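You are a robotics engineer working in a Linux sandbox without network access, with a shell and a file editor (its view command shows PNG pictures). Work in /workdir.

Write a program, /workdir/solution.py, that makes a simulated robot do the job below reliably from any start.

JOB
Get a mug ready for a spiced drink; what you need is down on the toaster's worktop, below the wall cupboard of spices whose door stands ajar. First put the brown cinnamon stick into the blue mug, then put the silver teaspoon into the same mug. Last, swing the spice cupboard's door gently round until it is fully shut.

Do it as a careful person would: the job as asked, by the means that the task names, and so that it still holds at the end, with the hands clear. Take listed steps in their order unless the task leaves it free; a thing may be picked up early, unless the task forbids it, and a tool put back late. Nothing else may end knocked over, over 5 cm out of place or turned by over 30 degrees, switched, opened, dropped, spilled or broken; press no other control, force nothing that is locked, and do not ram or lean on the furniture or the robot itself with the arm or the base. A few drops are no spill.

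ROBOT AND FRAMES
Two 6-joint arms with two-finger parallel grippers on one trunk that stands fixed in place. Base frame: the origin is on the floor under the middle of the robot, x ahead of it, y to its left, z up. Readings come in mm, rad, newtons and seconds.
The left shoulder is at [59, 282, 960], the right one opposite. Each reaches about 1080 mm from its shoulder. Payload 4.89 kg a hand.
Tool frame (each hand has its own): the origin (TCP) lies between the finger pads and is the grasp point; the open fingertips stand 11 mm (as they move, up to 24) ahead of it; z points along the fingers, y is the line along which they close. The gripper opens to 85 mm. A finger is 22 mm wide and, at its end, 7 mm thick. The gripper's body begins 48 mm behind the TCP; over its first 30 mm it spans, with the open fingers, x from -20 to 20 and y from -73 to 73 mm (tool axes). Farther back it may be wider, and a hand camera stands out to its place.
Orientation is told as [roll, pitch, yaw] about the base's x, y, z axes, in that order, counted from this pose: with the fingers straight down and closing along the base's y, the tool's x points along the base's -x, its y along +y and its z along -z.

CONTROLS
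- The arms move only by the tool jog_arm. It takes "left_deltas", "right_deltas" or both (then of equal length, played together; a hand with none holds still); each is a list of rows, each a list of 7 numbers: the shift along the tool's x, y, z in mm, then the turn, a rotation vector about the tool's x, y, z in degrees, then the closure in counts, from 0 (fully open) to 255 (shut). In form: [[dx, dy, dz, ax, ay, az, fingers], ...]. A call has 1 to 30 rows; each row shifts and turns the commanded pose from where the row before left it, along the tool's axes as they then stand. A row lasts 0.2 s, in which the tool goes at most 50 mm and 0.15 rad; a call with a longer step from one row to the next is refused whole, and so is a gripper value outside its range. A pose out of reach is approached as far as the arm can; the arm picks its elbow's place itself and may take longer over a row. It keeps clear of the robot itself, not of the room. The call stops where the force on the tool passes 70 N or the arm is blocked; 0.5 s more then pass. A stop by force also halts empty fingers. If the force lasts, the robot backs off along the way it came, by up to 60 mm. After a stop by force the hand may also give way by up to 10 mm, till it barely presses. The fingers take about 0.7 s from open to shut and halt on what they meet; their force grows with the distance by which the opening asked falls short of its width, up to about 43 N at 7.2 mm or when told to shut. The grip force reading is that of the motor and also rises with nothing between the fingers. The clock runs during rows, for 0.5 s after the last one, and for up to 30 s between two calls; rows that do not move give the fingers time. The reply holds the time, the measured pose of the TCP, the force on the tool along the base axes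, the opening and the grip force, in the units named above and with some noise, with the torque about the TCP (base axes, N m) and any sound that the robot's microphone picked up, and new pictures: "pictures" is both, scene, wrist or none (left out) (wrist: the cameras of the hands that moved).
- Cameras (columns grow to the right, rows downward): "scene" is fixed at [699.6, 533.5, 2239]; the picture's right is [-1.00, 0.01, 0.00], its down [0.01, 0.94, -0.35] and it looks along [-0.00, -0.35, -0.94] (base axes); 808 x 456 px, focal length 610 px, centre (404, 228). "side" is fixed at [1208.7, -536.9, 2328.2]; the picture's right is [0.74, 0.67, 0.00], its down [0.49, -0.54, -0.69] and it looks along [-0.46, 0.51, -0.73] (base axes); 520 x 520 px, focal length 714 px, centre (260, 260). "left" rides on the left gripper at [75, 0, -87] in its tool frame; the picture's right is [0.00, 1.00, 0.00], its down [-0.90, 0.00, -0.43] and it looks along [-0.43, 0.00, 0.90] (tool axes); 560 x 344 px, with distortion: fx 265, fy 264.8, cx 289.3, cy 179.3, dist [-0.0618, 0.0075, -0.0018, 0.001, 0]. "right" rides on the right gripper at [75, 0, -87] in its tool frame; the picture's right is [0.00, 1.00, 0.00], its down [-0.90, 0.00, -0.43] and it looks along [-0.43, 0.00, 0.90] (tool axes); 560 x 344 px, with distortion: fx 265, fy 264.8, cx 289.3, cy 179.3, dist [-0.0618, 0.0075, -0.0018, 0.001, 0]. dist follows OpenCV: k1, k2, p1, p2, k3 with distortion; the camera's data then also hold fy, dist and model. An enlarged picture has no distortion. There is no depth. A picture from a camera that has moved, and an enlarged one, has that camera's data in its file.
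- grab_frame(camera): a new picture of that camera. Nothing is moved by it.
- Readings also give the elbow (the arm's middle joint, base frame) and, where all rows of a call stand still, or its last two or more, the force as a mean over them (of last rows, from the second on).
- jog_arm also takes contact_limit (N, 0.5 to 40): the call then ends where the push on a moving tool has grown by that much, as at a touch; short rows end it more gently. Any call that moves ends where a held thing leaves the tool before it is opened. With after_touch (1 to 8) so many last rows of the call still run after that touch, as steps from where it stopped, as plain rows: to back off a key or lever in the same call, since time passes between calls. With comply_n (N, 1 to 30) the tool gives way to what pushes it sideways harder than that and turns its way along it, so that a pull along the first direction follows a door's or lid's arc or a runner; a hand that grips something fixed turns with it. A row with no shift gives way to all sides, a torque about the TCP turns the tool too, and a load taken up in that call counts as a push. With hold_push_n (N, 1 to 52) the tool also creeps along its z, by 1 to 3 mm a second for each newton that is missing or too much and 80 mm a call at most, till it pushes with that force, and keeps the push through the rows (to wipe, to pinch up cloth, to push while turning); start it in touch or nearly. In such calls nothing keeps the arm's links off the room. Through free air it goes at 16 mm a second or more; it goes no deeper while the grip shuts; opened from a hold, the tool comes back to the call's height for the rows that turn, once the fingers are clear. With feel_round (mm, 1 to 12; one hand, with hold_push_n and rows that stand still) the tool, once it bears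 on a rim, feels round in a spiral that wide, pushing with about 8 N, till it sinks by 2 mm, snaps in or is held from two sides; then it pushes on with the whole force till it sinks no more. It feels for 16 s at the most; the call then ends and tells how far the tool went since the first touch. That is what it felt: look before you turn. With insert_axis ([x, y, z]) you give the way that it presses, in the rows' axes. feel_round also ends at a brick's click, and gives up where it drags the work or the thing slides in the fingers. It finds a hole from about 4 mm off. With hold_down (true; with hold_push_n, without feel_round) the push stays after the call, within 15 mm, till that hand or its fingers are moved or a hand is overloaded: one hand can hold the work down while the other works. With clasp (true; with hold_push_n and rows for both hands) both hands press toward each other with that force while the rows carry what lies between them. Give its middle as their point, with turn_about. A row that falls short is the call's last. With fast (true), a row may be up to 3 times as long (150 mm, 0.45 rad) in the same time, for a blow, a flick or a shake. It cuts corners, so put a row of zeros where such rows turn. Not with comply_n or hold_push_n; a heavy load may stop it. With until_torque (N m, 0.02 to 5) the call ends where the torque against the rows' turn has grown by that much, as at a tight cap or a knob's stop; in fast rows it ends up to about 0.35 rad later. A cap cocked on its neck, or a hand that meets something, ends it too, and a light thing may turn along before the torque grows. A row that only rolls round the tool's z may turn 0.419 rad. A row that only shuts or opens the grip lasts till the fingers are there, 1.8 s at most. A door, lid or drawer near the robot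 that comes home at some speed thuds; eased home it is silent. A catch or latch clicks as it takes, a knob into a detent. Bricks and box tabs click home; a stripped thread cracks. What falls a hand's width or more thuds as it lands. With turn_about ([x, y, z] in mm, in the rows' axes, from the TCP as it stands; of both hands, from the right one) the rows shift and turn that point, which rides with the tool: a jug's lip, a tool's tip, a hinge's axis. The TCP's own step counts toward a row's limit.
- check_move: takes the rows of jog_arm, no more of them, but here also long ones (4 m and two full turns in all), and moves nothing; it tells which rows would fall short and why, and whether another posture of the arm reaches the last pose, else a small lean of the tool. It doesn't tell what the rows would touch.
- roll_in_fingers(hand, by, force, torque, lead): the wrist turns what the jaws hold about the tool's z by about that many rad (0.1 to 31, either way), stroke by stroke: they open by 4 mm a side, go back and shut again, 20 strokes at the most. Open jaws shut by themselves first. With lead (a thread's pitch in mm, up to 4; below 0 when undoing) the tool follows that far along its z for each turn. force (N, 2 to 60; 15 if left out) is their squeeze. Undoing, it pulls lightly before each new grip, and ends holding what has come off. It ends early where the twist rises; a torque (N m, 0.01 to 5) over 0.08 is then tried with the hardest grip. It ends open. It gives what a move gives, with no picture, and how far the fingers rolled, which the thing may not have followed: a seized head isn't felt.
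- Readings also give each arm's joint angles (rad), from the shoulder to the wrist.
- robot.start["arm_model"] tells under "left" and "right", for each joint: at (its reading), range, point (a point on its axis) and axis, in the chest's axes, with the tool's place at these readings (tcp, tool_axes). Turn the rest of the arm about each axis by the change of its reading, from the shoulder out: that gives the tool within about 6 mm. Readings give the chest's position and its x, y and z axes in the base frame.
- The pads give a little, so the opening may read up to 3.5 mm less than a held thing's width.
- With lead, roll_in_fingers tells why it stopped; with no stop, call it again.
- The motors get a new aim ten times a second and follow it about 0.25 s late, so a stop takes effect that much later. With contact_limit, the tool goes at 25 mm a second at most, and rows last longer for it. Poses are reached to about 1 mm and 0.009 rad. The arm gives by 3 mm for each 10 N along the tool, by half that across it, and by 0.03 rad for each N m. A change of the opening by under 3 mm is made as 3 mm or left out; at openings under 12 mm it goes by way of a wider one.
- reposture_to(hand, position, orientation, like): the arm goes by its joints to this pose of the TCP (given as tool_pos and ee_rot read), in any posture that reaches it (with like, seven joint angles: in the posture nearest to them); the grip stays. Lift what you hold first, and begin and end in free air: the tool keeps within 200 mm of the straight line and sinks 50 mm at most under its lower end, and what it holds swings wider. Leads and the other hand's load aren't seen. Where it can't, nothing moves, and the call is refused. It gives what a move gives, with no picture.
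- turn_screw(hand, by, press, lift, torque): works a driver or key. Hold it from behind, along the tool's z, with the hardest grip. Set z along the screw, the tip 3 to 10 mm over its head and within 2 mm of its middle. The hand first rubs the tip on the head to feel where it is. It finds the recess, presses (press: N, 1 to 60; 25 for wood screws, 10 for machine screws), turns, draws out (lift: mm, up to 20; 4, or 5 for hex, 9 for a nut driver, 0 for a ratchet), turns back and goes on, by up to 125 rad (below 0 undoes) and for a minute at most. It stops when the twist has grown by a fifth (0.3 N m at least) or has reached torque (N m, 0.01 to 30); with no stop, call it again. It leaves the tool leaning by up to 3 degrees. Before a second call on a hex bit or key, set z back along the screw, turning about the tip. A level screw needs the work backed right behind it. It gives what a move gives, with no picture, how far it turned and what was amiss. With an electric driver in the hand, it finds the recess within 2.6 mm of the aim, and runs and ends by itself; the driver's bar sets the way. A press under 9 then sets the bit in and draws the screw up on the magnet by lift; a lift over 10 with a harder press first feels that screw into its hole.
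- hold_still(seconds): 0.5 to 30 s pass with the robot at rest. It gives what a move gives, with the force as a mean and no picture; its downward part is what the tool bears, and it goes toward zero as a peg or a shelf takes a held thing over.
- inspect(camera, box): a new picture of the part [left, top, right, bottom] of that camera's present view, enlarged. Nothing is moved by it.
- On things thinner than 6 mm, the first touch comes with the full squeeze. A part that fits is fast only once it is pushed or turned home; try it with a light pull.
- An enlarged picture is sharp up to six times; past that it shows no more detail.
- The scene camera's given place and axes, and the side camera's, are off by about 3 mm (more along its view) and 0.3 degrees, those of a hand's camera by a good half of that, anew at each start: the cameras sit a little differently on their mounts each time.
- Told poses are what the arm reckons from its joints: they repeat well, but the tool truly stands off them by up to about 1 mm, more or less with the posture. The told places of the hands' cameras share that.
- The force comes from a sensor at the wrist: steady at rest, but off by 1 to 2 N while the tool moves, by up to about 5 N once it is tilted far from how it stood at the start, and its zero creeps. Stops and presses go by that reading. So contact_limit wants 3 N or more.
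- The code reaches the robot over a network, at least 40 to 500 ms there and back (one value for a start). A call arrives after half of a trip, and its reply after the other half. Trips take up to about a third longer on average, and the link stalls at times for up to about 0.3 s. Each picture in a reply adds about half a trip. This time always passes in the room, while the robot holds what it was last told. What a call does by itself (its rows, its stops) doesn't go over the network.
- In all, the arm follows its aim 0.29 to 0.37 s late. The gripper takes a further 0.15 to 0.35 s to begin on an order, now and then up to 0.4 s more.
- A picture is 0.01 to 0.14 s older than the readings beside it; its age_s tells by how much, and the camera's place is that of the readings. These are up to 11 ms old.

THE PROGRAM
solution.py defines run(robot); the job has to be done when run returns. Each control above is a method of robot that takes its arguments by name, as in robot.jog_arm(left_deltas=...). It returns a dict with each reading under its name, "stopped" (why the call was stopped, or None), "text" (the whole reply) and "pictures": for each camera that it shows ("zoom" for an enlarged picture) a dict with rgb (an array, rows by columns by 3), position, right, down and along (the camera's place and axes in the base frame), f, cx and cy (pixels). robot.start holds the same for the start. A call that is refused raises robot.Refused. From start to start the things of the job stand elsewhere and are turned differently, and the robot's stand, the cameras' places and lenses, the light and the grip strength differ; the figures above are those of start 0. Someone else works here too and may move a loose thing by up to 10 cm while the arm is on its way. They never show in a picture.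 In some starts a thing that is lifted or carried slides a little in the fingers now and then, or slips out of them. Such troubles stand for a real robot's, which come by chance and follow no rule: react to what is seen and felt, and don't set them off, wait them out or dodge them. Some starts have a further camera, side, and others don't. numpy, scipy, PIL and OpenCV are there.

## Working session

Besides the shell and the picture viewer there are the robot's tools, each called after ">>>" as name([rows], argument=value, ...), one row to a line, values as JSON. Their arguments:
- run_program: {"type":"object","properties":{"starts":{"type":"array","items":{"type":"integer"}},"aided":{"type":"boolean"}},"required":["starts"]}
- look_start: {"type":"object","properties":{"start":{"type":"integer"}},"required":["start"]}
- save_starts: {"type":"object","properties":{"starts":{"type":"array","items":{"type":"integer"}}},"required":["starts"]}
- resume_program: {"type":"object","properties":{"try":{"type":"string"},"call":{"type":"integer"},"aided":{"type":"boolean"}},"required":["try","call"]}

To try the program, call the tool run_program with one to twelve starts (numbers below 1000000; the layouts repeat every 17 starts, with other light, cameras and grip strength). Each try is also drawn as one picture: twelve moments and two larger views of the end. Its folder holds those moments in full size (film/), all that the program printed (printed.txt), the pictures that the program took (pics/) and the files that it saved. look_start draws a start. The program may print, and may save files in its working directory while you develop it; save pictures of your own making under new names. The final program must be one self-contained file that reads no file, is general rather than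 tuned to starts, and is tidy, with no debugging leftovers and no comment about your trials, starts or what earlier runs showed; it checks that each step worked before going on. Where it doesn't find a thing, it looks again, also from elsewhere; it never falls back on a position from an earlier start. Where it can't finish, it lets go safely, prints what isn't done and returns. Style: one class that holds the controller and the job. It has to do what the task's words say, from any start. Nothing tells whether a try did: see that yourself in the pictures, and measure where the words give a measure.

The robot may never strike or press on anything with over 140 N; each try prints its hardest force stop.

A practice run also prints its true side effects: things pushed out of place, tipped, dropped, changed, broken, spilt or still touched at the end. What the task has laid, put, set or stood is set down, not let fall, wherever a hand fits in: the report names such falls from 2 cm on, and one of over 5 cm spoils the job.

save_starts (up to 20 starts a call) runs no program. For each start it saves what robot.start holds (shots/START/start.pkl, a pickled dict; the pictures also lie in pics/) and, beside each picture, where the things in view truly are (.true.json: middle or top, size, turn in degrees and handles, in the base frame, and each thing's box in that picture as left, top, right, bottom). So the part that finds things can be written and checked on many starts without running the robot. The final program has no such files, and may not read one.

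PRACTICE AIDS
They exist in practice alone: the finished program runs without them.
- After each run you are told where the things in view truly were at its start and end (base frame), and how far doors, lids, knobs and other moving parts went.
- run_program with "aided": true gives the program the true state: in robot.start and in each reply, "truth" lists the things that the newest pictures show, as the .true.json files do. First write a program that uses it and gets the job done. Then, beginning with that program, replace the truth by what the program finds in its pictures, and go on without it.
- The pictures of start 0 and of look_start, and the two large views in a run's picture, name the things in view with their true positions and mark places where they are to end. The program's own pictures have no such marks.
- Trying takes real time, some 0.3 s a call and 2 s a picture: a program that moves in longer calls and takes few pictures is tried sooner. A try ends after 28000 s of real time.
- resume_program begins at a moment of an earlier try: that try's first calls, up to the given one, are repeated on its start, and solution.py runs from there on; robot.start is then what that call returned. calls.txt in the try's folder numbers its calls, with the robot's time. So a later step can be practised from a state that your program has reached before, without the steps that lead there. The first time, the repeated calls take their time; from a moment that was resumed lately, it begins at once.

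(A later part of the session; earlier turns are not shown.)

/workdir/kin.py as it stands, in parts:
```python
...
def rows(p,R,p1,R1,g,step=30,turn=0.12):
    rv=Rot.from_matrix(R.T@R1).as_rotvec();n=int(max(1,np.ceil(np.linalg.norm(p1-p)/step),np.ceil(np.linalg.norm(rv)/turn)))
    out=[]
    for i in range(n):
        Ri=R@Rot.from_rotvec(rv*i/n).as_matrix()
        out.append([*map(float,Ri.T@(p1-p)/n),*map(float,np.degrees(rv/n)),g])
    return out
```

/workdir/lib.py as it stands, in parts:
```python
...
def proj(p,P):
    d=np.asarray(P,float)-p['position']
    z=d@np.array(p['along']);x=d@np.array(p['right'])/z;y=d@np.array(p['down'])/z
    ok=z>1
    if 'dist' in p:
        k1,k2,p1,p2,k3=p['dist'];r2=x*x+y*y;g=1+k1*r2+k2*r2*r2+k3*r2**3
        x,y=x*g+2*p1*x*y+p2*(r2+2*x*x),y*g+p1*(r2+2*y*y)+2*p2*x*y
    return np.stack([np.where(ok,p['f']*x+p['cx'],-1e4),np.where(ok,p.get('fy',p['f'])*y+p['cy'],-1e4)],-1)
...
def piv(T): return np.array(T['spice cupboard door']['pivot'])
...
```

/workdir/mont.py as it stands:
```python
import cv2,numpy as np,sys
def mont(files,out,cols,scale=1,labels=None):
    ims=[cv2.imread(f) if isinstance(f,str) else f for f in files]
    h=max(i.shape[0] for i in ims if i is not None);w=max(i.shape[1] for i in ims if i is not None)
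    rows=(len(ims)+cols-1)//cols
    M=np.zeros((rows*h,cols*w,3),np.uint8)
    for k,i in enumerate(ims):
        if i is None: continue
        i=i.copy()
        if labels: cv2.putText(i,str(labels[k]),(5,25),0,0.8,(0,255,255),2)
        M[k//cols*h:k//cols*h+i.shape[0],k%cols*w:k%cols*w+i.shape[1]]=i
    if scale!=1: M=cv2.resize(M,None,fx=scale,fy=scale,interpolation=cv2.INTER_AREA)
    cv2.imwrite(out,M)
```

View /workdir/v/r.png

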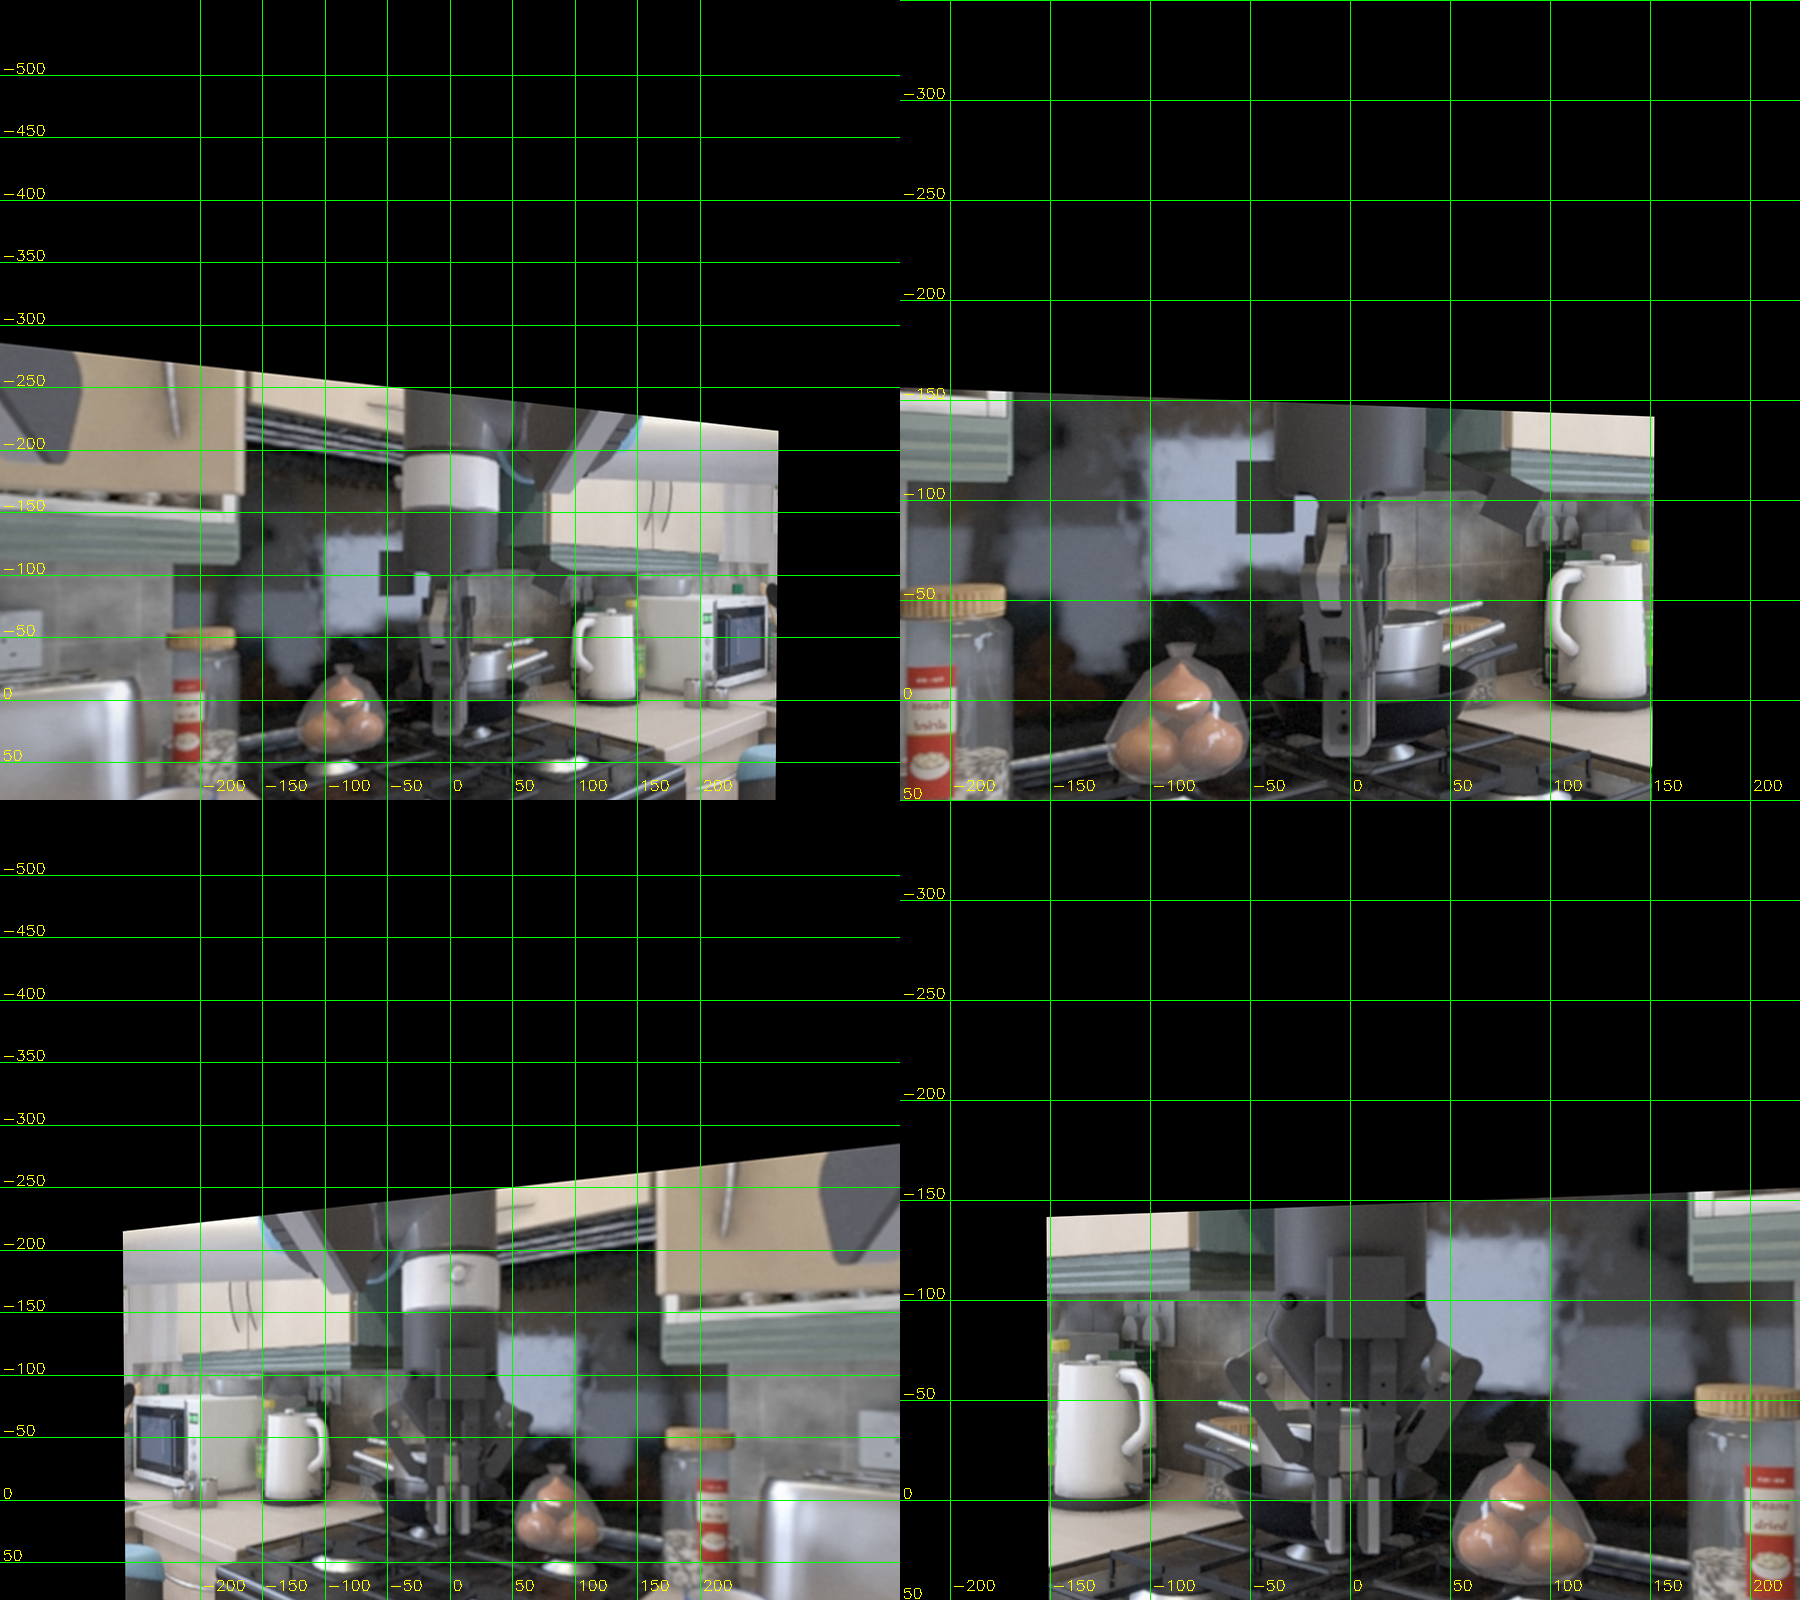

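```bash
cd /workdir; cat > core.py <<'E'
"""Put the cinnamon stick and then the teaspoon into the blue mug, and shut the spice cupboard.

A pose is (x, y, z, heading, lean): the TCP, the way the hand faces, and how far the fingers are
raised from straight down toward that way. The pads always stay upright, so a thing gripped by its
tail with a leaning hand hangs tip down once the hand leans the other way.
Lengths are in mm, angles in rad.
"""
from itertools import product
from math import comb

import cv2
import numpy as np
from scipy.optimize import minimize
from scipy.spatial.transform import Rotation

UP = np.array([0.0, 0.0, 1.0])
RISE = np.array([0.0, 0.0, 1.0, 0.0, 0.0])

# The kitchen, measured from the worktop's corner by the cooker: u along the front edge, w to the wall.
TOP = 910.0
WORKTOP = np.array([500.0, 345.0])
HINGE = np.array([545.0, 345.0])
DOOR_WIDTH, DOOR_THICK, DOOR_FOOT, DOOR_HEAD = 517.0, 18.0, 1310.0, 2036.0
FURNITURE = np.array([
    [[132, 345, TOP], [460, 530, 1100]],     # toaster
    [[-8, 415, TOP], [100, 525, 1165]],      # jar
    [[20, 360, 1240], [550, 700, 2100]],     # spice cupboard
    [[-620, 310, 1440], [22, 700, 2100]],    # hood
    [[-620, -60, 0], [-5, 700, 930]],        # cooker
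    [[-620, 300, TOP], [-60, 700, 1090]],    # pans on its back burners
    [[-620, 640, 0], [1500, 800, 2400]],     # wall
])
DOOR_PARTS = np.array([
    [[0, -DOOR_THICK, DOOR_FOOT], [DOOR_WIDTH, 0, DOOR_HEAD]],
    [[461, 0, 1340], [481, 36, 1595]],       # handle
])

MUG_RADIUS, MUG_WALL, MUG_FLOOR, MUG_RIM, MUG_HANDLE = 39.0, 4.0, TOP + 6, TOP + 92, 78.0
STICK, SPOON = "cinnamon stick", "teaspoon"
LENGTH = {STICK: 75.0, SPOON: 135.0}
AXIS_HEIGHT = {STICK: 4.5, SPOON: 4.0}
# Half width at distances from the end that goes into the mug first.
OUTLINE = {
    STICK: ([0, 75], [5.2, 5.2]),
    SPOON: ([0, 4, 12, 22, 32, 40, 46, 70, 100, 122, 131, 135], [1, 7, 11.5, 13, 11, 6, 2.6, 2.6, 4.5, 6, 5, 1]),
}
# Grips: distances from the tail, and leans of the hand in degrees with the best one first.
GRIPS = {STICK: ([7], [-40, -30, -20, -10, 0, 10]), SPOON: ([16, 26], [-20, -30, -10, 0, 10, 20])}

PAD_HALF, PAD_THICK, TIP = 11.0, 7.0, 24.5
SHUT, NARROW, WIDE = 0.0, 30.0, 85.0


class Trouble(Exception):
    """A step did not work out."""


class SpicedMug:
    """The controller of one arm and the job that it does."""

    def __init__(self, robot):
        self.robot = robot
        self.state = robot.start
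        self.rng = np.random.default_rng(0)
        self.hand = "left"
        self.gap = WIDE
        self.heading = 0.0
        self.load = None
        self.corner = self.room = None
        self.door = None
        self.mug = self.mug_handle = None
        self.lying = {}
        self.read_arm()

    # ---------------------------------------------------------------- arm and hand

    def read_arm(self):
        """Take the link lengths from the arm's model."""
        model = self.state["arm_model"][self.hand]
        chest = np.array(self.state["chest position"])
        point, across = np.array(model["point"]), np.array(model["axis"][1])
        offset = (point - point[0]) @ across
        flat = point - np.outer(offset, across)
        self.base = chest + point[0]
        self.upper_side, self.fore_side, self.wrist_side = offset[2], offset[3], offset[5]
        self.upper = np.linalg.norm(flat[3] - flat[2])
        self.fore = np.linalg.norm(flat[4] - flat[3])
        down = np.array(model["tool_axes"][2])
        self.link = np.linalg.norm(np.cross(point[6] - point[5], down))
        self.tool = (np.array(model["tcp"]) - point[5]) @ down

    @staticmethod
    def way(angle):
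        """Level unit vectors at these angles."""
        return np.stack([np.cos(angle), np.sin(angle), np.zeros_like(angle)], -1)

    @staticmethod
    def wrap(angle):
        return (angle + np.pi) % (2 * np.pi) - np.pi

    @classmethod
    def axes(cls, poses):
        """The tool's x, y and z, as rows."""
        ahead, lean = cls.way(poses[..., 3]), poses[..., 4:5]
        return np.stack([-np.cos(lean) * ahead - np.sin(lean) * UP, np.cross(UP, ahead),
                         np.sin(lean) * ahead - np.cos(lean) * UP], -2)

    def reading(self, name):
        return np.array(self.state[f"{self.hand}_{name}"], float)

    def tool_axes(self):
        return (Rotation.from_euler("xyz", self.reading("ee_rot")).as_matrix() * [-1, 1, -1]).T

    def pose(self):
        """The measured pose, with the heading counted through from the last one."""
        _, y, z = self.tool_axes()
        heading = self.heading + self.wrap(np.arctan2(-y[0], y[1]) - self.heading)
        return np.array([*self.reading("tool_pos"), heading, np.arctan2(z @ self.way(heading), -z[2])])

    def arm_balls(self, poses, axes):
        """Balls that cover the arm, and how much play the joints have left (degrees)."""
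        wrist = poses[:, :3] - self.tool * axes[:, 2]
        reach = wrist - self.base
        span = np.maximum(np.hypot(reach[:, 0], reach[:, 1]), abs(self.wrist_side) + 1)
        yaw = np.arctan2(reach[:, 1], reach[:, 0]) - np.arcsin(self.wrist_side / span)
        ahead, across = self.way(yaw), self.way(yaw + np.pi / 2)
        link = np.cross(axes[:, 2], across)
        bend = np.linalg.norm(link, axis=1)
        link /= np.maximum(bend, 1e-6)[:, None]
        knuckle = wrist - self.link * link
        out, high = ((knuckle - self.base) * ahead).sum(1), knuckle[:, 2] - self.base[2]
        far = np.hypot(out, high)
        lift = np.arctan2(high, out) + np.arccos(
            np.clip((self.upper ** 2 + far ** 2 - self.fore ** 2) / (2 * self.upper * far), -1, 1))
        elbow = self.base + self.upper * (np.cos(lift)[:, None] * ahead + np.sin(lift)[:, None] * UP)
        fore_end = knuckle + (self.fore_side - self.wrist_side) * across
        twist = np.arctan2((link * axes[:, 1]).sum(1) * -1, -(link * axes[:, 0]).sum(1))
        twist = poses[:, 3] - yaw + self.wrap(twist - poses[:, 3] + yaw)
        play = np.min([4 * (168 - np.degrees(abs(twist))), 2 * (np.degrees(np.arcsin(np.minimum(bend, 1))) - 20),
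                       self.upper + self.fore - 5 - far, far - 250], 0)
        centres = [wrist + (knuckle - wrist) * t for t in (0.4, 0.8, 1.12)]
        centres += [knuckle + (fore_end - knuckle) * t for t in (0.35, 0.7, 1.1)]
        centres += [fore_end + (elbow + self.fore_side * across - fore_end) * t for t in np.linspace(0, 1, 9)]
        centres += [elbow + self.upper_side * across]
        return np.stack(centres, 1), np.array([46] * 13 + [55, 65, 75]), play

    @staticmethod
    def hand_balls(gap):
        """Balls (x, y, z, radius) that cover the hand, in the tool frame."""
        half = gap / 2
        back = 13 * (max(half - 5, 0) / 37.5) ** 2
        finger = [(x, half + y, z - back, r) for x in (-1, 1) for x, y, z, r in (
            (6 * x, 3.5, 19, 6.5), (5.5 * x, 5, 8, 7.5), (5 * x, 6, -3, 8), (5 * x, 9, -14, 10),
            (10 * x, 7, -27, 11), (5 * x, 24, -23, 10.5))]
        finger += [(0, 39 + 0.6 * half, -42, 15), (0, 54 + 0.2 * half, -63, 15), (0, 12 + half / 2, -52, 22),
                   (0, 22, -82, 25)]
        body = [(0, 0, z, 43) for z in (-118, -150, -185, -220, -257)]
        body += [(-40, 0, -100, 28), (80, 0, -98, 21), (52, 0, -112, 12)]
        return np.array(finger + [(x, -y, z, r) for x, y, z, r in finger] + body)

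    @staticmethod
    def thing_balls(name, tip, tail):
        """Balls that cover the stick or the spoon, given in a frame whose y runs across it."""
        at = np.linspace(5, LENGTH[name] - 5, int(LENGTH[name] / 9))
        side = np.maximum(np.interp(at, *OUTLINE[name]) - 5.5, 0)
        line = tip + np.outer(at / LENGTH[name], tail - tip)
        wide = side > 1
        shift = np.outer(side[wide], [0, 1, 0])
        centres = np.vstack([line[~wide], line[wide] + shift, line[wide] - shift])
        return np.c_[centres, np.full(len(centres), 5.5)]

    # ---------------------------------------------------------------- the room

    def to_room(self, points):
        return (points - self.corner) @ self.room.T

    def from_room(self, u, w, z):
        return self.corner + np.stack(np.broadcast_arrays(u, w, z), -1) @ self.room

    def door_axes(self, angle):
        """Rows: from the hinge to the free edge, out of the door's face, and up."""
        cos, sin = np.cos(angle), np.sin(angle)
        return np.array([[-cos, -sin, 0], [sin, -cos, 0], [0, 0, 1]]) @ self.room

    @staticmethod
    def box_distance(points, boxes):
        """Signed distance to the nearest of some upright boxes."""
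        parts = [np.ascontiguousarray(points[..., i], np.float32) for i in range(3)]
        nearest = np.inf
        for low, high in np.asarray(boxes, np.float32):
            x, y, z = (np.maximum(a - part, part - b) for a, b, part in zip(low, high, parts))
            outside = np.sqrt(np.maximum(x, 0) ** 2 + np.maximum(y, 0) ** 2 + np.maximum(z, 0) ** 2)
            nearest = np.minimum(nearest, outside + np.minimum(np.maximum(np.maximum(x, y), z), 0))
        return nearest

    def door_distance(self, points, angle):
        return self.box_distance((points - self.from_room(*HINGE, 0.0)) @ self.door_axes(angle).T, DOOR_PARTS)

    def mug_distance(self, points, hollow):
        """Distance to the mug's wall, or to the whole mug with what may stand in it."""
        offset = points - self.mug
        radius = np.hypot(offset[..., 0], offset[..., 1])
        out = abs(radius - MUG_RADIUS + MUG_WALL / 2) - MUG_WALL / 2 if hollow else radius - MUG_RADIUS
        over = points[..., 2] - MUG_RIM
        body = np.hypot(np.maximum(out, 0), np.maximum(over, 0)) + np.minimum(np.maximum(out, over), 0)
        if self.mug_handle is None:
            handle = np.hypot(np.maximum(abs(radius - 60) - 18, 0), np.maximum(over + 8, 0))
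        else:
            local = offset @ np.array([self.way(self.mug_handle), self.way(self.mug_handle + np.pi / 2), UP]).T
            handle = self.box_distance(local, [[[MUG_RADIUS, -10, TOP], [MUG_HANDLE, 10, MUG_RIM - 6]]])
        return np.minimum(body, handle)

    def clearance(self, poses, gap, load=None, hollow=False):
        """For each pose the room left to (furniture and joint limits, the mug, the worktop)."""
        shape, poses = poses.shape[:-1], poses.reshape(-1, 5)
        axes = self.axes(poses)
        balls = self.hand_balls(gap)
        if load is not None:
            balls = np.vstack([balls, self.thing_balls(*load)])
        arm, arm_radii, play = self.arm_balls(poses, axes)
        centres = np.concatenate([poses[:, None, :3] + balls[:, :3] @ axes, arm], 1)
        radii = np.r_[balls[:, 3], arm_radii]
        fixed = np.minimum(self.box_distance(self.to_room(centres), FURNITURE), self.door_distance(centres, self.door))
        far = np.minimum((fixed - radii).min(1), play)
        mug = np.full(len(poses), 99.0) if self.mug is None else (self.mug_distance(centres, hollow) - radii).min(1)
        top = (centres[..., 2] - radii).min(1) - TOP
        return far.reshape(shape), mug.reshape(shape), top.reshape(shape)

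    # ---------------------------------------------------------------- planning

    @staticmethod
    def curve(knots, count):
        """Poses along Bezier curves."""
        order, t = knots.shape[-2] - 1, np.linspace(0, 1, count)[:, None]
        k = np.arange(order + 1)
        return (np.array([comb(order, i) for i in k]) * t ** k * (1 - t) ** (order - k)) @ knots

    def plan(self, start, goal):
        """A smooth free path; what is carried stays low and well over the worktop."""
        def room_left(poses):
            return np.min(self.clearance(poses, self.gap, self.load), 0)

        ends = room_left(np.array([start, goal]))

        def wanted(poses, margin):
            tails = [end + 0.25 * np.linalg.norm((poses - pose) * [1, 1, 1, 150, 150], axis=-1)
                     for end, pose in zip(ends, (start, goal))]
            return np.minimum(np.minimum(*tails), margin)

        def cost(knots):
            poses = self.curve(knots, 36)
            steps = np.linalg.norm(np.diff(poses, axis=1) * [1, 1, 1, 150, 200], axis=-1)
            lack = np.maximum(wanted(poses, 26) - room_left(poses), 0)
            toll = 1 + 0.15 * lack + 0.03 * lack ** 2
            if self.load is not None:
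                middle = self.to_room(poses[..., :3] + (self.load[1] + self.load[2]) / 2 @ self.axes(poses))
                outside = np.maximum(abs(middle[..., :2] - WORKTOP / 2) - WORKTOP / 2 + 90, 0).sum(-1)
                toll += outside / 25 + (middle[..., 2] - TOP) / 60
            return ((steps + 3) * (toll[:, 1:] + toll[:, :-1])).sum(1)

        straight = np.linspace(start, goal, 6)
        size = min(1.0, np.linalg.norm((goal - start) * [1, 1, 1, 150, 150]) / 300 + 0.1)
        for boldness in (size, 1.0, 1.5, 2.0, 2.0):
            best, spread = straight, boldness * np.outer([0, 1, 1, 1, 1, 0], [110, 110, 110, 0.6, 0.5])
            mean = straight
            for _ in range(14):
                noise = self.rng.normal(size=(70, 6, 5)) + self.rng.normal(size=(70, 1, 5))
                knots = np.concatenate([[best], mean + 0.7 * noise * spread])
                elite = knots[np.argsort(cost(knots))[:8]]
                best, mean, spread = elite[0], elite.mean(0), 0.45 * spread + 0.6 * elite.std(0)
            path = self.curve(best, 200)
            if (room_left(path) > wanted(path, 16) - 4).all():
                return path
        raise Trouble("no free way for the arm")

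    def insertions(self, load):
        """The best pose that stands the load's tip on the mug's floor, and its cost."""
        name, tip, tail = load
        slant = np.arctan2(tip[0] - tail[0], tip[2] - tail[2])
        facing = np.arctan2(*(self.mug - self.base)[1::-1])
        turn, steep, shift = np.array(list(product(np.radians(np.arange(-105, 106, 15)),
                                                   np.radians([55, 62, 69, 76, 83, 90]),
                                                   np.arange(-15, 25, 3.0)))).T
        poses = np.c_[np.zeros((len(turn), 3)), facing + turn, slant + steep - np.pi / 2]
        foot = self.mug - shift[:, None] * self.way(poses[:, 3]) + (MUG_FLOOR + 2) * UP
        poses[:, :3] = foot - tip @ self.axes(poses)
        far, wall, top = self.clearance(poses, 18, load, hollow=True)
        high = self.clearance(poses + RISE * (MUG_RIM - MUG_FLOOR + 20), 18, load)[0]
        far = np.minimum(far, high)
        cost = (3 * np.maximum(9 - wall, 0) + np.maximum(30 - far, 0) + 4 * abs(turn) + 12 * steep
                + 1e3 * ((far < 12) | (wall < 2)))
        self.dbg = (far, wall, turn, steep, shift, np.argmin(cost))
        return poses[np.argmin(cost)], cost.min()

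    def grasp_pose(self, name, tip, tail, inset, lean, skew=0.0):
        """The pose with the pads' lowest corner on the worktop beside the thing, and the load that it gives."""
        along = (tail - tip) / np.linalg.norm(tail - tip)
        facing = np.arctan2(*(tail - self.base)[1::-1])
        pose = np.array([0, 0, 0, facing + self.wrap(np.arctan2(along[1], along[0]) + skew - facing), lean])
        axes = self.axes(pose)
        corner = np.array([np.clip(lean * 100, -PAD_HALF, PAD_HALF), 0, TIP])
        pose[:3] = tail - inset * along + TOP * UP - corner @ axes
        level = np.array([np.cos(lean), 0, -np.sin(lean)])
        held = corner + (AXIS_HEIGHT[name] - 1) * axes[:, 2]
        return pose, (name, held + (LENGTH[name] - inset) * level, held - inset * level)

    def choose_grip(self, name):
        """Grips that are free both at the thing and at the mug, the best first."""
        insets, leans = GRIPS[name]
        options = []
        for inset, lean in product(insets, np.radians(leans)):
            load = self.grasp_pose(name, *self.lying[name], inset, lean)[1]
            at_mug, mug_cost = self.insertions(load)
            for flip, skew, lap in product((False, True) if name == STICK else (False,),
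                                           np.radians([0, -7, 7, -14, 14]), (0, -1, 1)):
                pose = self.grasp_pose(name, *self.lying[name][::-1 if flip else 1], inset, lean, skew)[0]
                pose[3] += 2 * np.pi * lap
                far, mug, _ = self.clearance(pose + np.outer([0, 20, HOVER], RISE), NARROW)
                room = min(far.min(), mug.min() + 4)
                cost = (mug_cost + 1.5 * max(25 - room, 0) + 100 * abs(skew) + inset - insets[0]
                        + 25 * abs(lean - np.radians(leans[0])) + 5 * abs(pose[3] - at_mug[3]))
                if room > 8 and cost < 1e3:
                    options.append((cost, flip, inset, lean, skew, lap, room))
        return sorted(options)


HOVER = 40.0
E
cat > t1.py <<'E'
from lib import *
import core,time
from core import *
class R:
    def __init__(s,st): s.start=st
def mk(s):
    st,T=load(s);c=SpicedMug(R(st))
    c.room=np.array([U,W,Z]);c.corner=piv(T)-HINGE[0]*U-HINGE[1]*W;c.door=np.radians(35)
    m=T['blue mug'];a=np.radians(m['yaw']);c.mug=np.array([*m['centre'][:2],0])-19.5*c.way(a);c.mug_handle=a
    for n in (STICK,SPOON):
        t=T[n];d=c.way(np.radians(t['yaw']))*LENGTH[n]/2;m=np.array([*t['centre'][:2],0]);c.lying[n]=(m-d,m+d)
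    return c,st,T
if __name__=='__main__':
    ims=[]
    for s,cam in ((10,'side'),(7,'side'),(4,'scene'),(14,'side')):
        c,st,T=mk(s);p=st['pictures'][cam];pose=c.pose()[None];ax=c.axes(pose)
        arm,rad,play=c.arm_balls(pose,ax);hb=c.hand_balls(85)
        C=np.vstack([arm[0],pose[0,:3]+hb[:,:3]@ax[0]]);rad=np.r_[rad,hb[:,3]]
        im=cv2.resize(p['rgb'][...,::-1],None,fx=1.5,fy=1.5)
        for x,r in zip(C,rad):
            cv2.circle(im,tuple(np.int32(proj(p,x)*1.5)),int(1.5*r*p['f']/((x-p['position'])@p['along'])),(0,0,255),1)
        ims.append(im[:700,:900])
    mont(ims,'v/r.png',2)
    print(c.upper,c.fore,c.link,c.tool,c.upper_side,c.fore_side,c.wrist_side)
    for s in range(17):
        c,st,T=mk(s);pose=c.pose()
        for n in (STICK,SPOON):
            t0=time.time();o=c.choose_grip(n)
            if not o: print(s,n,'NONE');continue
            cost,flip,inset,lean,skew,lap,room=o[0]
            g,l=c.grasp_pose(n,*c.lying[n][::-1 if flip else 1],inset,lean,skew);g[3]+=2*np.pi*lap
            ip,ic=c.insertions(l);far,wall,turn,steep,shift,k=c.dbg
            t1=time.time();c.gap=30;c.load=None
            res=[]
            try: p=c.plan(pose,g+RISE*40);res.append(round(float(np.min(c.clearance(p,30))),1))
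            except Trouble: res.append('X')
            c.gap=10;c.load=l
            try: p=c.plan(g+RISE*40,ip+RISE*106);res.append(round(float(np.min(c.clearance(p,10,l))),1))
            except Trouble: res.append('X')
            pose=ip+RISE*106
            print(s,n[:5],len(o),'cost %.0f inset %d lean %.0f skew %.0f head %.0f room %.0f | far %.0f wall %.1f turn %.0f steep %.0f shift %.0f'%(cost,inset,*np.degrees([lean,skew,g[3]]),room,far[k],wall[k],np.degrees(turn[k]),np.degrees(steep[k]),shift[k]),res,'%.1f %.1f'%(t1-t0,time.time()-t1))
E
python3 t1.py
```

```text
425.0458640277567 391.9517565370532 100.01337060983948 241.99010000000004 -138.01044 -7.047080000000012 -134.03325
0 cinna 3 cost 49 inset 7 lean -40 skew -7 head -45 room 27 | far 46 wall 2.2 turn 0 steep 62 shift 6 [25.9, 20.9] 0.2 0.7
0 teasp 57 cost 18 inset 16 lean -20 skew 0 head 33 room 29 | far 37 wall 11.2 turn 0 steep 69 shift 15 [27.8, 16.3] 0.4 0.6
1 cinna 5 cost 45 inset 7 lean -40 skew 0 head -142 room 70 | far 30 wall 2.1 turn -15 steep 62 shift 12 [27.5, 12.1] 0.2 1.0
1 teasp 35 cost 24 inset 16 lean -20 skew 0 head 102 room 46 | far 46 wall 11.2 turn 0 steep 69 shift 15 [27.1, 16.1] 0.4 0.6
2 cinna 5 cost 46 inset 7 lean -40 skew 0 head -158 room 86 | far 41 wall 2.2 turn -15 steep 62 shift 6 [28.7, 20.9] 0.2 0.6
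2 teasp 60 cost 26 inset 16 lean -20 skew 0 head 126 room 62 | far 45 wall 11.2 turn 0 steep 69 shift 15 [26.5, 21.2] 0.4 0.7
3 cinna 3 cost 52 inset 7 lean -40 skew 0 head -75 room 17 | far 47 wall 2.2 turn 0 steep 62 shift 6 [17.1, 17.1] 0.2 0.6
3 teasp 11 cost 67 inset 16 lean 20 skew 0 head 23 room 18 | far 17 wall 12.8 turn 60 steep 90 shift 6 [18.3, 16.8] 0.4 0.6
4 cinna 9 cost 38 inset 7 lean -40 skew 0 head 54 room 36 | far 40 wall 2.2 turn 0 steep 62 shift 6 [17.2, 20.9] 0.2 0.6
4 teasp 55 cost 17 inset 16 lean -20 skew 0 head 28 room 26 | far 34 wall 11.2 turn 30 steep 69 shift 15 [25.5, 19.9] 0.4 0.6
5 cinna 5 cost 40 inset 7 lean -40 skew 0 head 71 room 27 | far 56 wall 2.2 turn 0 steep 62 shift 6 [22.6, 20.9] 0.2 0.6
5 teasp 60 cost 26 inset 16 lean -20 skew 0 head -135 room 84 | far 47 wall 11.2 turn 0 steep 69 shift 15 [29.7, 21.2] 0.3 0.6
6 cinna 5 cost 38 inset 7 lean -40 skew 0 head -55 room 45 | far 64 wall 2.2 turn 0 steep 62 shift 6 [22.4, 19.3] 0.2 0.6
6 teasp 60 cost 28 inset 16 lean -20 skew 0 head -150 room 78 | far 55 wall 11.2 turn 0 steep 69 shift 15 [28.8, 16.5] 0.3 0.6
7 cinna 3 cost 60 inset 7 lean -40 skew 0 head 161 room 17 | far 30 wall 2.1 turn 0 steep 62 shift 21 [17.4, 19.9] 0.2 0.6
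7 teasp 60 cost 26 inset 16 lean -20 skew 0 head 130 room 49 | far 55 wall 11.2 turn 0 steep 69 shift 15 [26.9, 21.2] 0.4 0.7
8 cinna 10 cost 36 inset 7 lean -40 skew 0 head 39 room 48 | far 72 wall 2.2 turn 0 steep 62 shift 6 [17.5, 20.9] 0.2 0.6
8 teasp 50 cost 25 inset 16 lean -10 skew 0 head -35 room 24 | far 63 wall 11.2 turn 0 steep 69 shift 15 [23.6, 12.4] 0.4 0.7
9 cinna 5 cost 46 inset 7 lean -40 skew 0 head -155 room 52 | far 30 wall 2.1 turn -45 steep 62 shift 15 [27.2, 12.3] 0.2 0.6
9 teasp 42 cost 25 inset 16 lean 0 skew 0 head 12 room 26 | far 49 wall 11.2 turn 0 steep 69 shift 15 [25.9, 21.2] 0.4 0.6
10 cinna 5 cost 42 inset 7 lean -40 skew 0 head -115 room 60 | far 38 wall 2.2 turn -30 steep 62 shift 6 [22.9, 20.8] 0.2 0.6
10 teasp 20 cost 34 inset 16 lean 10 skew 0 head 27 room 31 | far 33 wall 7.2 turn 0 steep 62 shift 24 [29.0, 20.9] 0.4 0.6
11 cinna 3 cost 47 inset 7 lean -40 skew 0 head 165 room 25 | far 34 wall 2.2 turn 0 steep 62 shift 6 [17.1, 20.9] 0.2 0.6
11 teasp 54 cost 28 inset 16 lean -20 skew 0 head -104 room 24 | far 32 wall 11.4 turn 0 steep 76 shift 3 [23.9, 14.2] 0.4 0.6
12 cinna 7 cost 64 inset 7 lean -40 skew 0 head -34 room 13 | far 30 wall 2.1 turn -90 steep 62 shift 21 [17.2, 13.8] 0.2 0.6
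12 teasp 36 cost 39 inset 16 lean -20 skew 0 head 71 room 16 | far 54 wall 11.2 turn -30 steep 69 shift 15 [16.0, 13.8] 0.4 0.6
13 cinna 6 cost 43 inset 7 lean -40 skew 0 head 113 room 38 | far 68 wall 2.2 turn 0 steep 62 shift 6 [23.1, 20.9] 0.2 0.6
13 teasp 57 cost 21 inset 16 lean -20 skew 0 head 51 room 23 | far 71 wall 11.2 turn 0 steep 69 shift 15 [27.8, 21.2] 0.4 0.6
14 cinna 2 cost 69 inset 7 lean -40 skew 7 head -151 room 27 | far 21 wall 2.1 turn 15 steep 62 shift 21 [17.2, 20.6] 0.2 0.6
14 teasp 20 cost 33 inset 16 lean 10 skew 0 head -24 room 37 | far 46 wall 11.2 turn 30 steep 69 shift 15 [20.8, 21.2] 0.4 0.6
15 cinna 5 cost 45 inset 7 lean -40 skew 0 head 130 room 52 | far 46 wall 2.2 turn 0 steep 62 shift 6 [23.0, 20.9] 0.2 0.6
15 teasp 60 cost 24 inset 16 lean -20 skew 0 head -104 room 56 | far 60 wall 11.2 turn 0 steep 69 shift 15 [28.0, 21.2] 0.4 0.6
16 cinna 2 cost 59 inset 7 lean -40 skew -7 head 153 room 35 | far 42 wall 2.2 turn 0 steep 62 shift 6 [23.1, 20.9] 0.2 0.7
16 teasp 5 cost 82 inset 26 lean 20 skew 0 head -18 room 9 | far 27 wall 10.1 turn 45 steep 90 shift 18 [8.8, -0.8] 0.4 0.7
```

View /workdir/v/r.png

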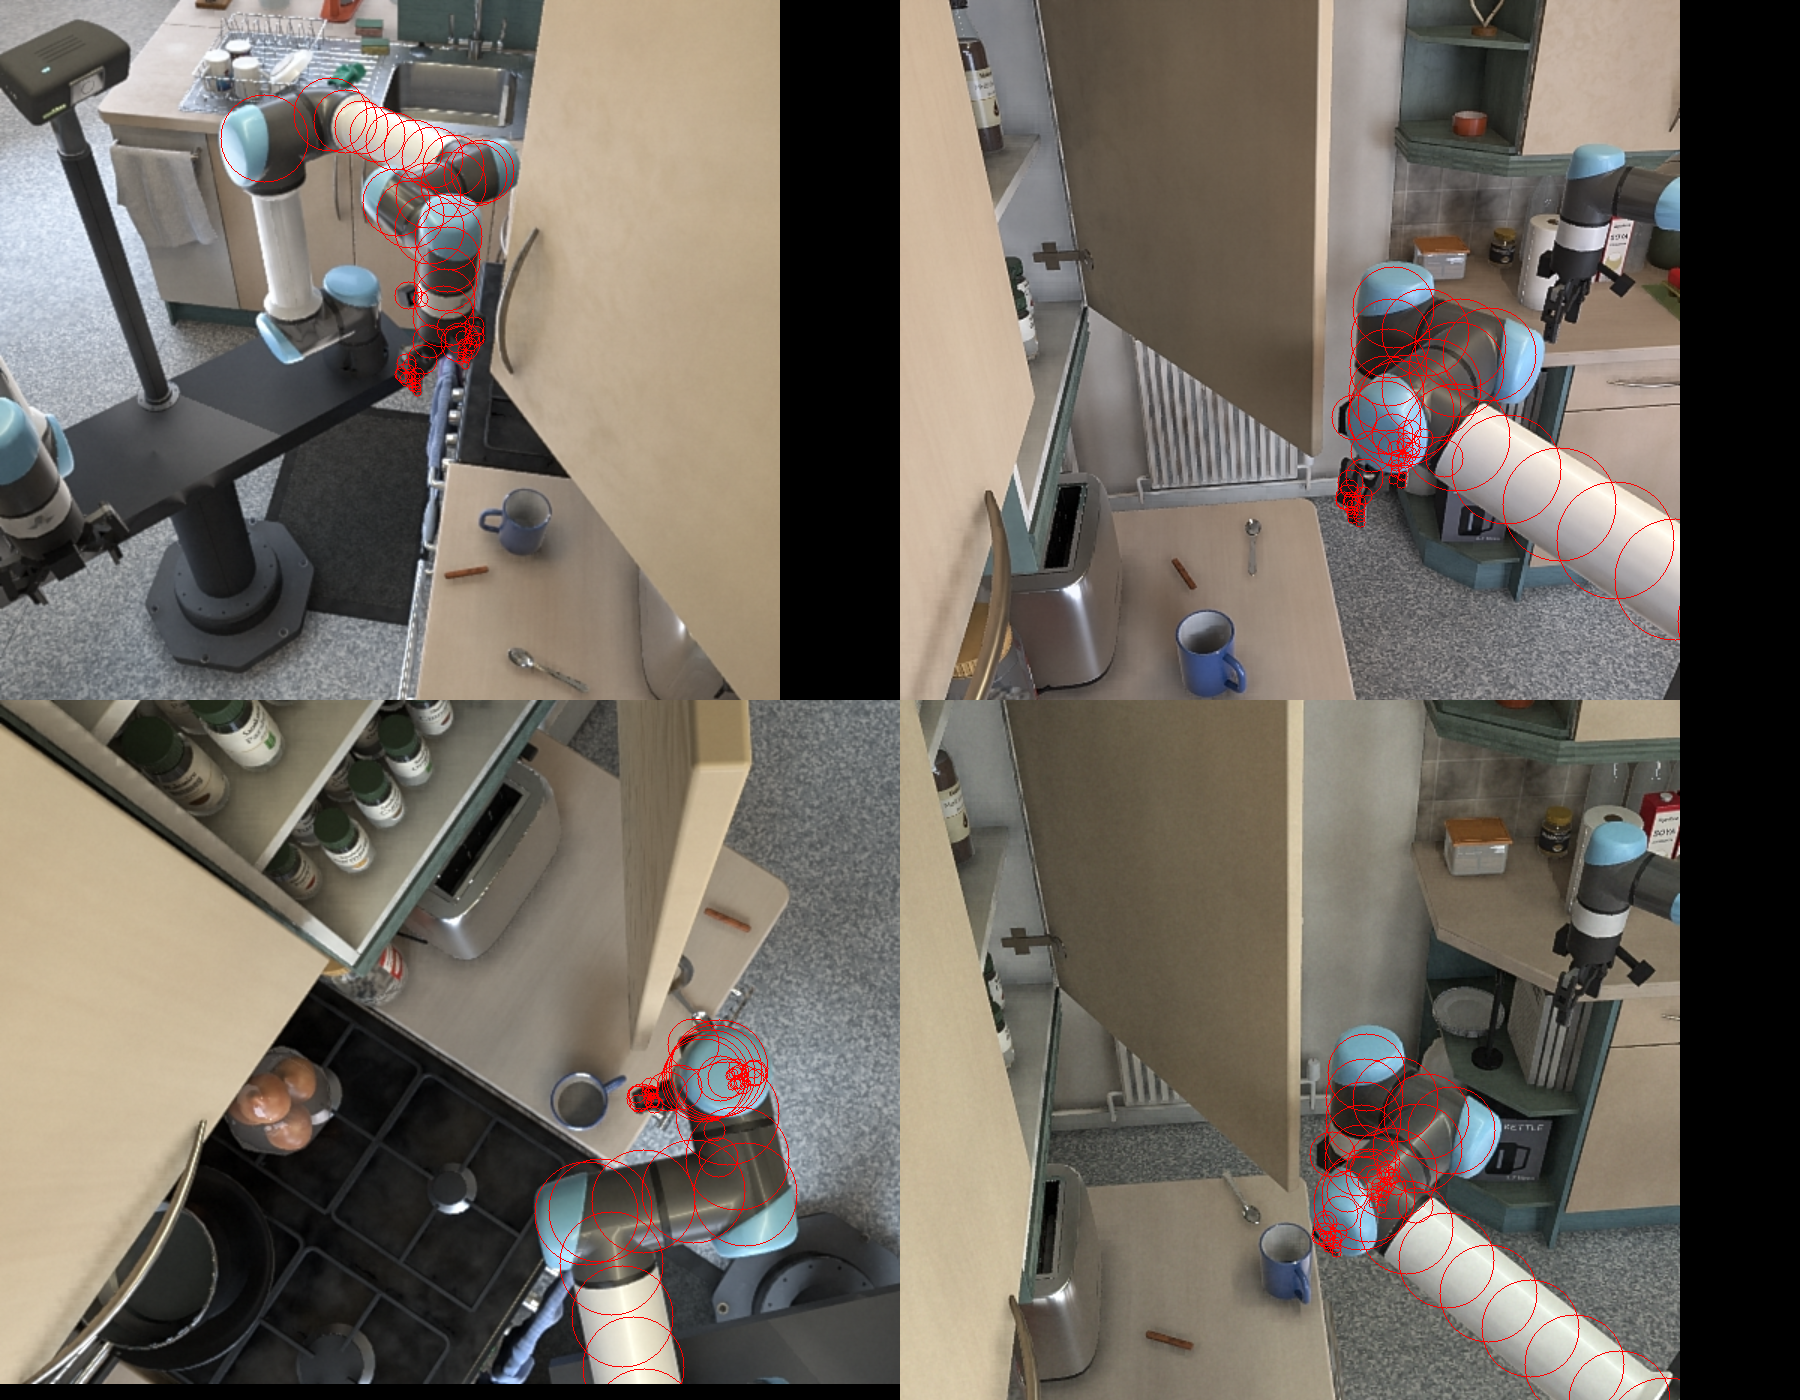

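```bash
cd /workdir; python3 - <<'E'
s=open('core.py').read()
s=s.replace("for t in (0.4, 0.8, 1.12)]","for t in (0.4, 0.8, 1.22)]").replace("(-118, -150, -185, -220, -257)","(-118, -150, -185, -222, -262)")
s=s.replace("([7], [-40, -30, -20, -10, 0, 10])","([7], [-50, -42, -34, -25, -15, 0])")
a=s.index("    def insertions(self");b=s.index("    def grasp_pose")
s=s[:a]+'''    def insertion(self, load):
        """The best path from over the mug to where the load's tip stands on its floor, and its cost."""
        name, tip, tail = load
        slant = np.arctan2(tip[0] - tail[0], tip[2] - tail[2])
        facing = np.arctan2(*(self.mug - self.base)[1::-1])

        def paths(turn, steep, swing, short, shift):
            turn, steep, swing, short, shift = (v[..., None] for v in np.broadcast_arrays(turn, steep, swing, short, shift))
            t = np.linspace(1, 0, 7)
            heading, lean = np.broadcast_arrays(facing + turn, slant + steep + swing * t - np.pi / 2)
            poses = np.concatenate([np.zeros(lean.shape + (3,)), heading[..., None], lean[..., None]], -1)
            height = (MUG_FLOOR + 2 + short) * (1 - t) + (MUG_RIM + 25) * t
            foot = self.mug - (shift * (1 - t ** 2))[..., None] * self.way(heading) + height[..., None] * UP
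            poses[..., :3] = foot - tip @ self.axes(poses)
            return poses

        steep, swing, short = np.array(list(product(np.radians([56, 62, 69, 76, 83, 90]),
                                                    np.radians([0, 20, 40]), [0, 7, 14]))).T[..., None]
        shifts = np.arange(-12, 25, 3.0)
        wall = self.clearance(paths(0.0, steep, swing, short, shifts), 18, load, hollow=True)[1].min(-1)
        shift = shifts[np.argmax(wall - 0.02 * abs(shifts), 1)][:, None]
        turn = np.radians(np.arange(-105, 106, 15))
        poses = paths(turn, steep, swing, short, shift)
        far, wall, top = (part.min(-1) for part in self.clearance(poses, 18, load, hollow=True))
        cost = (3 * np.maximum(9 - wall, 0) + np.maximum(30 - far, 0) + 4 * abs(turn) + 12 * steep + 6 * swing
                + 1.5 * short + 1e3 * ((far < 12) | (wall < 3)))
        best = np.unravel_index(np.argmin(cost), cost.shape)
        self.dbg = 'far %.0f wall %.1f turn %.0f steep %.0f swing %.0f short %d shift %d' % (far[best], wall[best], *np.degrees([turn[best[1]], steep[best[0],0], swing[best[0],0]]), short[best[0],0], shift[best[0],0])
        return poses[best], cost[best]

'''+s[b:]
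s=s.replace("at_mug, mug_cost = self.insertions(load)","at_mug, mug_cost = self.insertion(load)").replace("at_mug[3]","at_mug[0, 3]")
s=s.replace("\n\nHOVER = 40.0\n",'''
    # ---------------------------------------------------------------- moving

    def jog(self, rows, **options):
        self.state = self.robot.jog_arm(**{f"{self.hand}_deltas": rows}, **options)
        self.heading = self.pose()[3]
        return self.state["stopped"]

    def counts(self):
        return int(round(255 - 3 * self.gap))

    def set_gap(self, gap):
        self.gap = gap
        self.jog([[0, 0, 0, 0, 0, 0, self.counts()]])

    def follow(self, path, step=26.0, **options):
        """Go along a path in eased calls; tells why the arm stopped, if it did."""
        path = np.vstack([self.pose(), path])
        moves = np.diff(path, axis=0)
        lengths = np.maximum(np.linalg.norm(moves[:, :3], axis=1), 260 * np.linalg.norm(moves[:, 3:], axis=1))
        done = np.r_[0, np.cumsum(lengths + 1e-6)]
        calls = int(np.ceil(done[-1] / (26 * step)))
        count = int(np.ceil(done[-1] / calls / step)) + (4 if step > 8 else 0)
        pace = np.minimum(np.minimum(np.arange(count), np.arange(count)[::-1]) + 1, 3 if step > 8 else 1)
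        for call in range(calls):
            marks = done[-1] * (call + np.cumsum(pace) / pace.sum()) / calls
            place, axes, rows = self.reading("tool_pos"), self.tool_axes(), []
            for pose in np.stack([np.interp(marks, done, column) for column in path.T], 1):
                turn = Rotation.from_matrix(axes @ self.axes(pose).T).as_rotvec(degrees=True)
                rows.append([*map(float, axes @ (pose[:3] - place)), *map(float, turn), self.counts()])
                place, axes = pose[:3], self.axes(pose)
            self.heading = pose[3]
            stopped = self.jog(rows, **options)
            if stopped:
                return stopped
        return None


HOVER = 40.0
''')
open('core.py','w').write(s)
E
cat > exp1.py <<'E'

import pickle
class Dev(SpicedMug):
    log=[]
    def truth(self,r):
        T={t['name']:t for t in r.get('truth',[])};self.T.update(T);return T
    def snap(self,tag,cams=('left',)):
        for cam in cams:
            r=self.robot.grab_frame(camera=cam);T=self.truth(r)
            self.log.append(dict(tag=tag,pic=r['pictures'][cam],T=T,pose=self.pose(),gap=float(self.reading('gripper_width')),load=self.load,state={k:v for k,v in self.state.items() if k not in('pictures','arm_model')}))
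        self.use()
        if self.load is not None:
            n,tip,tail=self.load;ax=self.tool_axes();t=self.T[n]
            d=(tail-tip)@ax
            print('  ',tag,'exp centre',(self.reading('tool_pos')+(tip+tail)/2@ax).round(1),'tilt %.0f'%np.degrees(np.arcsin(d[2]/LENGTH[n])),'true',t['centre'],t['tilt'],t['yaw'],'w',self.reading('gripper_width'))
    def use(self):
        T=self.T
        m=T['blue mug'];a=np.radians(m['yaw']);self.mug=np.array([*m['centre'][:2],0])-19.5*self.way(a);self.mug_handle=a
        for n in (STICK,SPOON):
            t=T[n];d=self.way(np.radians(t['yaw']))*LENGTH[n]/2;m=np.array([*t['centre'][:2],0]);self.lying[n]=(m-d,m+d)
    def jog(self,rows,**o):
        s=super().jog(rows,**o)
        extra=[k for k in self.state if not k.startswith(('left','right','chest')) and k not in('stopped','text','time','pictures','truth')]
        print('t%.1f'%self.state['time'],len(rows),self.pose()[:3].round(1),np.degrees(self.pose()[3:]).round(1),'F',self.reading('contact_force'),'w',self.reading('gripper_width'),self.reading('gripper_force'),s,{k:self.state[k] for k in extra} or '')
        return s
    def go(self,goal): return self.follow(self.plan(self.pose(),goal))
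    def run(self):
        self.T={};self.truth(self.state)
        U=np.array([1,-1,0])/2**.5;W=np.array([1,1,0])/2**.5
        self.room=np.array([U,W,UP]);self.corner=np.array(self.T['spice cupboard door']['pivot'])-HINGE[0]*U-HINGE[1]*W;self.door=np.radians(35)
        self.use()
        for n in (STICK,SPOON):
            self.go(np.array([*self.from_room(250.,20.,1130.),np.radians(45),np.radians(25)]));self.snap('survey')
            for k in range(3):
                cost,flip,inset,lean,skew,lap,room=self.choose_grip(n)[0]
                g,l=self.grasp_pose(n,*self.lying[n][::-1 if flip else 1],inset,lean,skew);g[3]+=2*np.pi*lap
                print(n,cost,flip,inset,lean,skew,lap,room)
                was=np.array(self.lying[n])
                self.gap=NARROW;self.go(g+RISE*HOVER);self.snap('hover')
                if np.abs(was-self.lying[n]).max()<3: break
                print('MOVED')
            self.follow([g+RISE*6],step=10);self.snap('low')
            self.follow([g-RISE*5],step=0.7,contact_limit=4)
            print('touch at',self.pose()[2]-g[2])
            self.follow([self.pose()+RISE*2],step=2)
            self.set_gap(SHUT);self.load=l;self.snap('grip')
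            self.follow([g+RISE*HOVER],step=10);self.snap('lift')
            for k in range(3):
                path,c=self.insertion(l);print(self.dbg);was=self.mug
                self.go(path[0]);self.snap('over',('left','scene'))
                if np.abs(was-self.mug).max()<3: break
                print('MUG MOVED')
            self.follow(path[1:4],step=5,contact_limit=6);self.snap('half')
            self.follow(path[4:],step=3,contact_limit=4);self.snap('in')
            self.follow([path[-1]-RISE*4],step=0.7,contact_limit=3);self.snap('touch')
            self.set_gap(20.);self.load=None;self.snap('released');print(self.T[n])
            self.follow(path[::-1],step=8);self.snap('out');print(self.T[n])
        self.set_gap(SHUT)
        def push(b,off=0):
            d,nn,_=self.door_axes(b);p=np.array([0,0,0,np.radians(48),np.radians(70)]);ax=self.axes(p)
            cs=np.array([[x,y,TIP] for x in(-11,11) for y in(-7,7)])@ax
            p[:3]=self.from_room(*HINGE,1370.)+400*d+nn*(off+(-cs@nn).max());return p
        self.go(push(self.door,30));self.snap('door',('left','scene'))
        self.follow([push(self.door,-5)],step=2,contact_limit=3);self.snap('door',('scene',));print(self.T['spice cupboard door'])
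        for b in (30,20,10,6,4,3,2,1,0,-0.5,-1):
            s=self.follow([push(np.radians(b))],step=4 if b>5 else 1,contact_limit=15);self.snap('door',('scene',));print(b,self.T['spice cupboard door']['now'],self.T['spice cupboard door']['handles'],self.to_room(self.pose()[:3]-push(0.)[:3]+self.corner).round(1))
        self.follow([push(0.,80)]);self.snap('door',('left','scene'))
def run(robot):
    d=Dev(robot)
    try: d.run()
    finally: pickle.dump(d.log,open('log.pkl','wb'))
E
cat core.py exp1.py > solution.py
```

```text
(no output)
```

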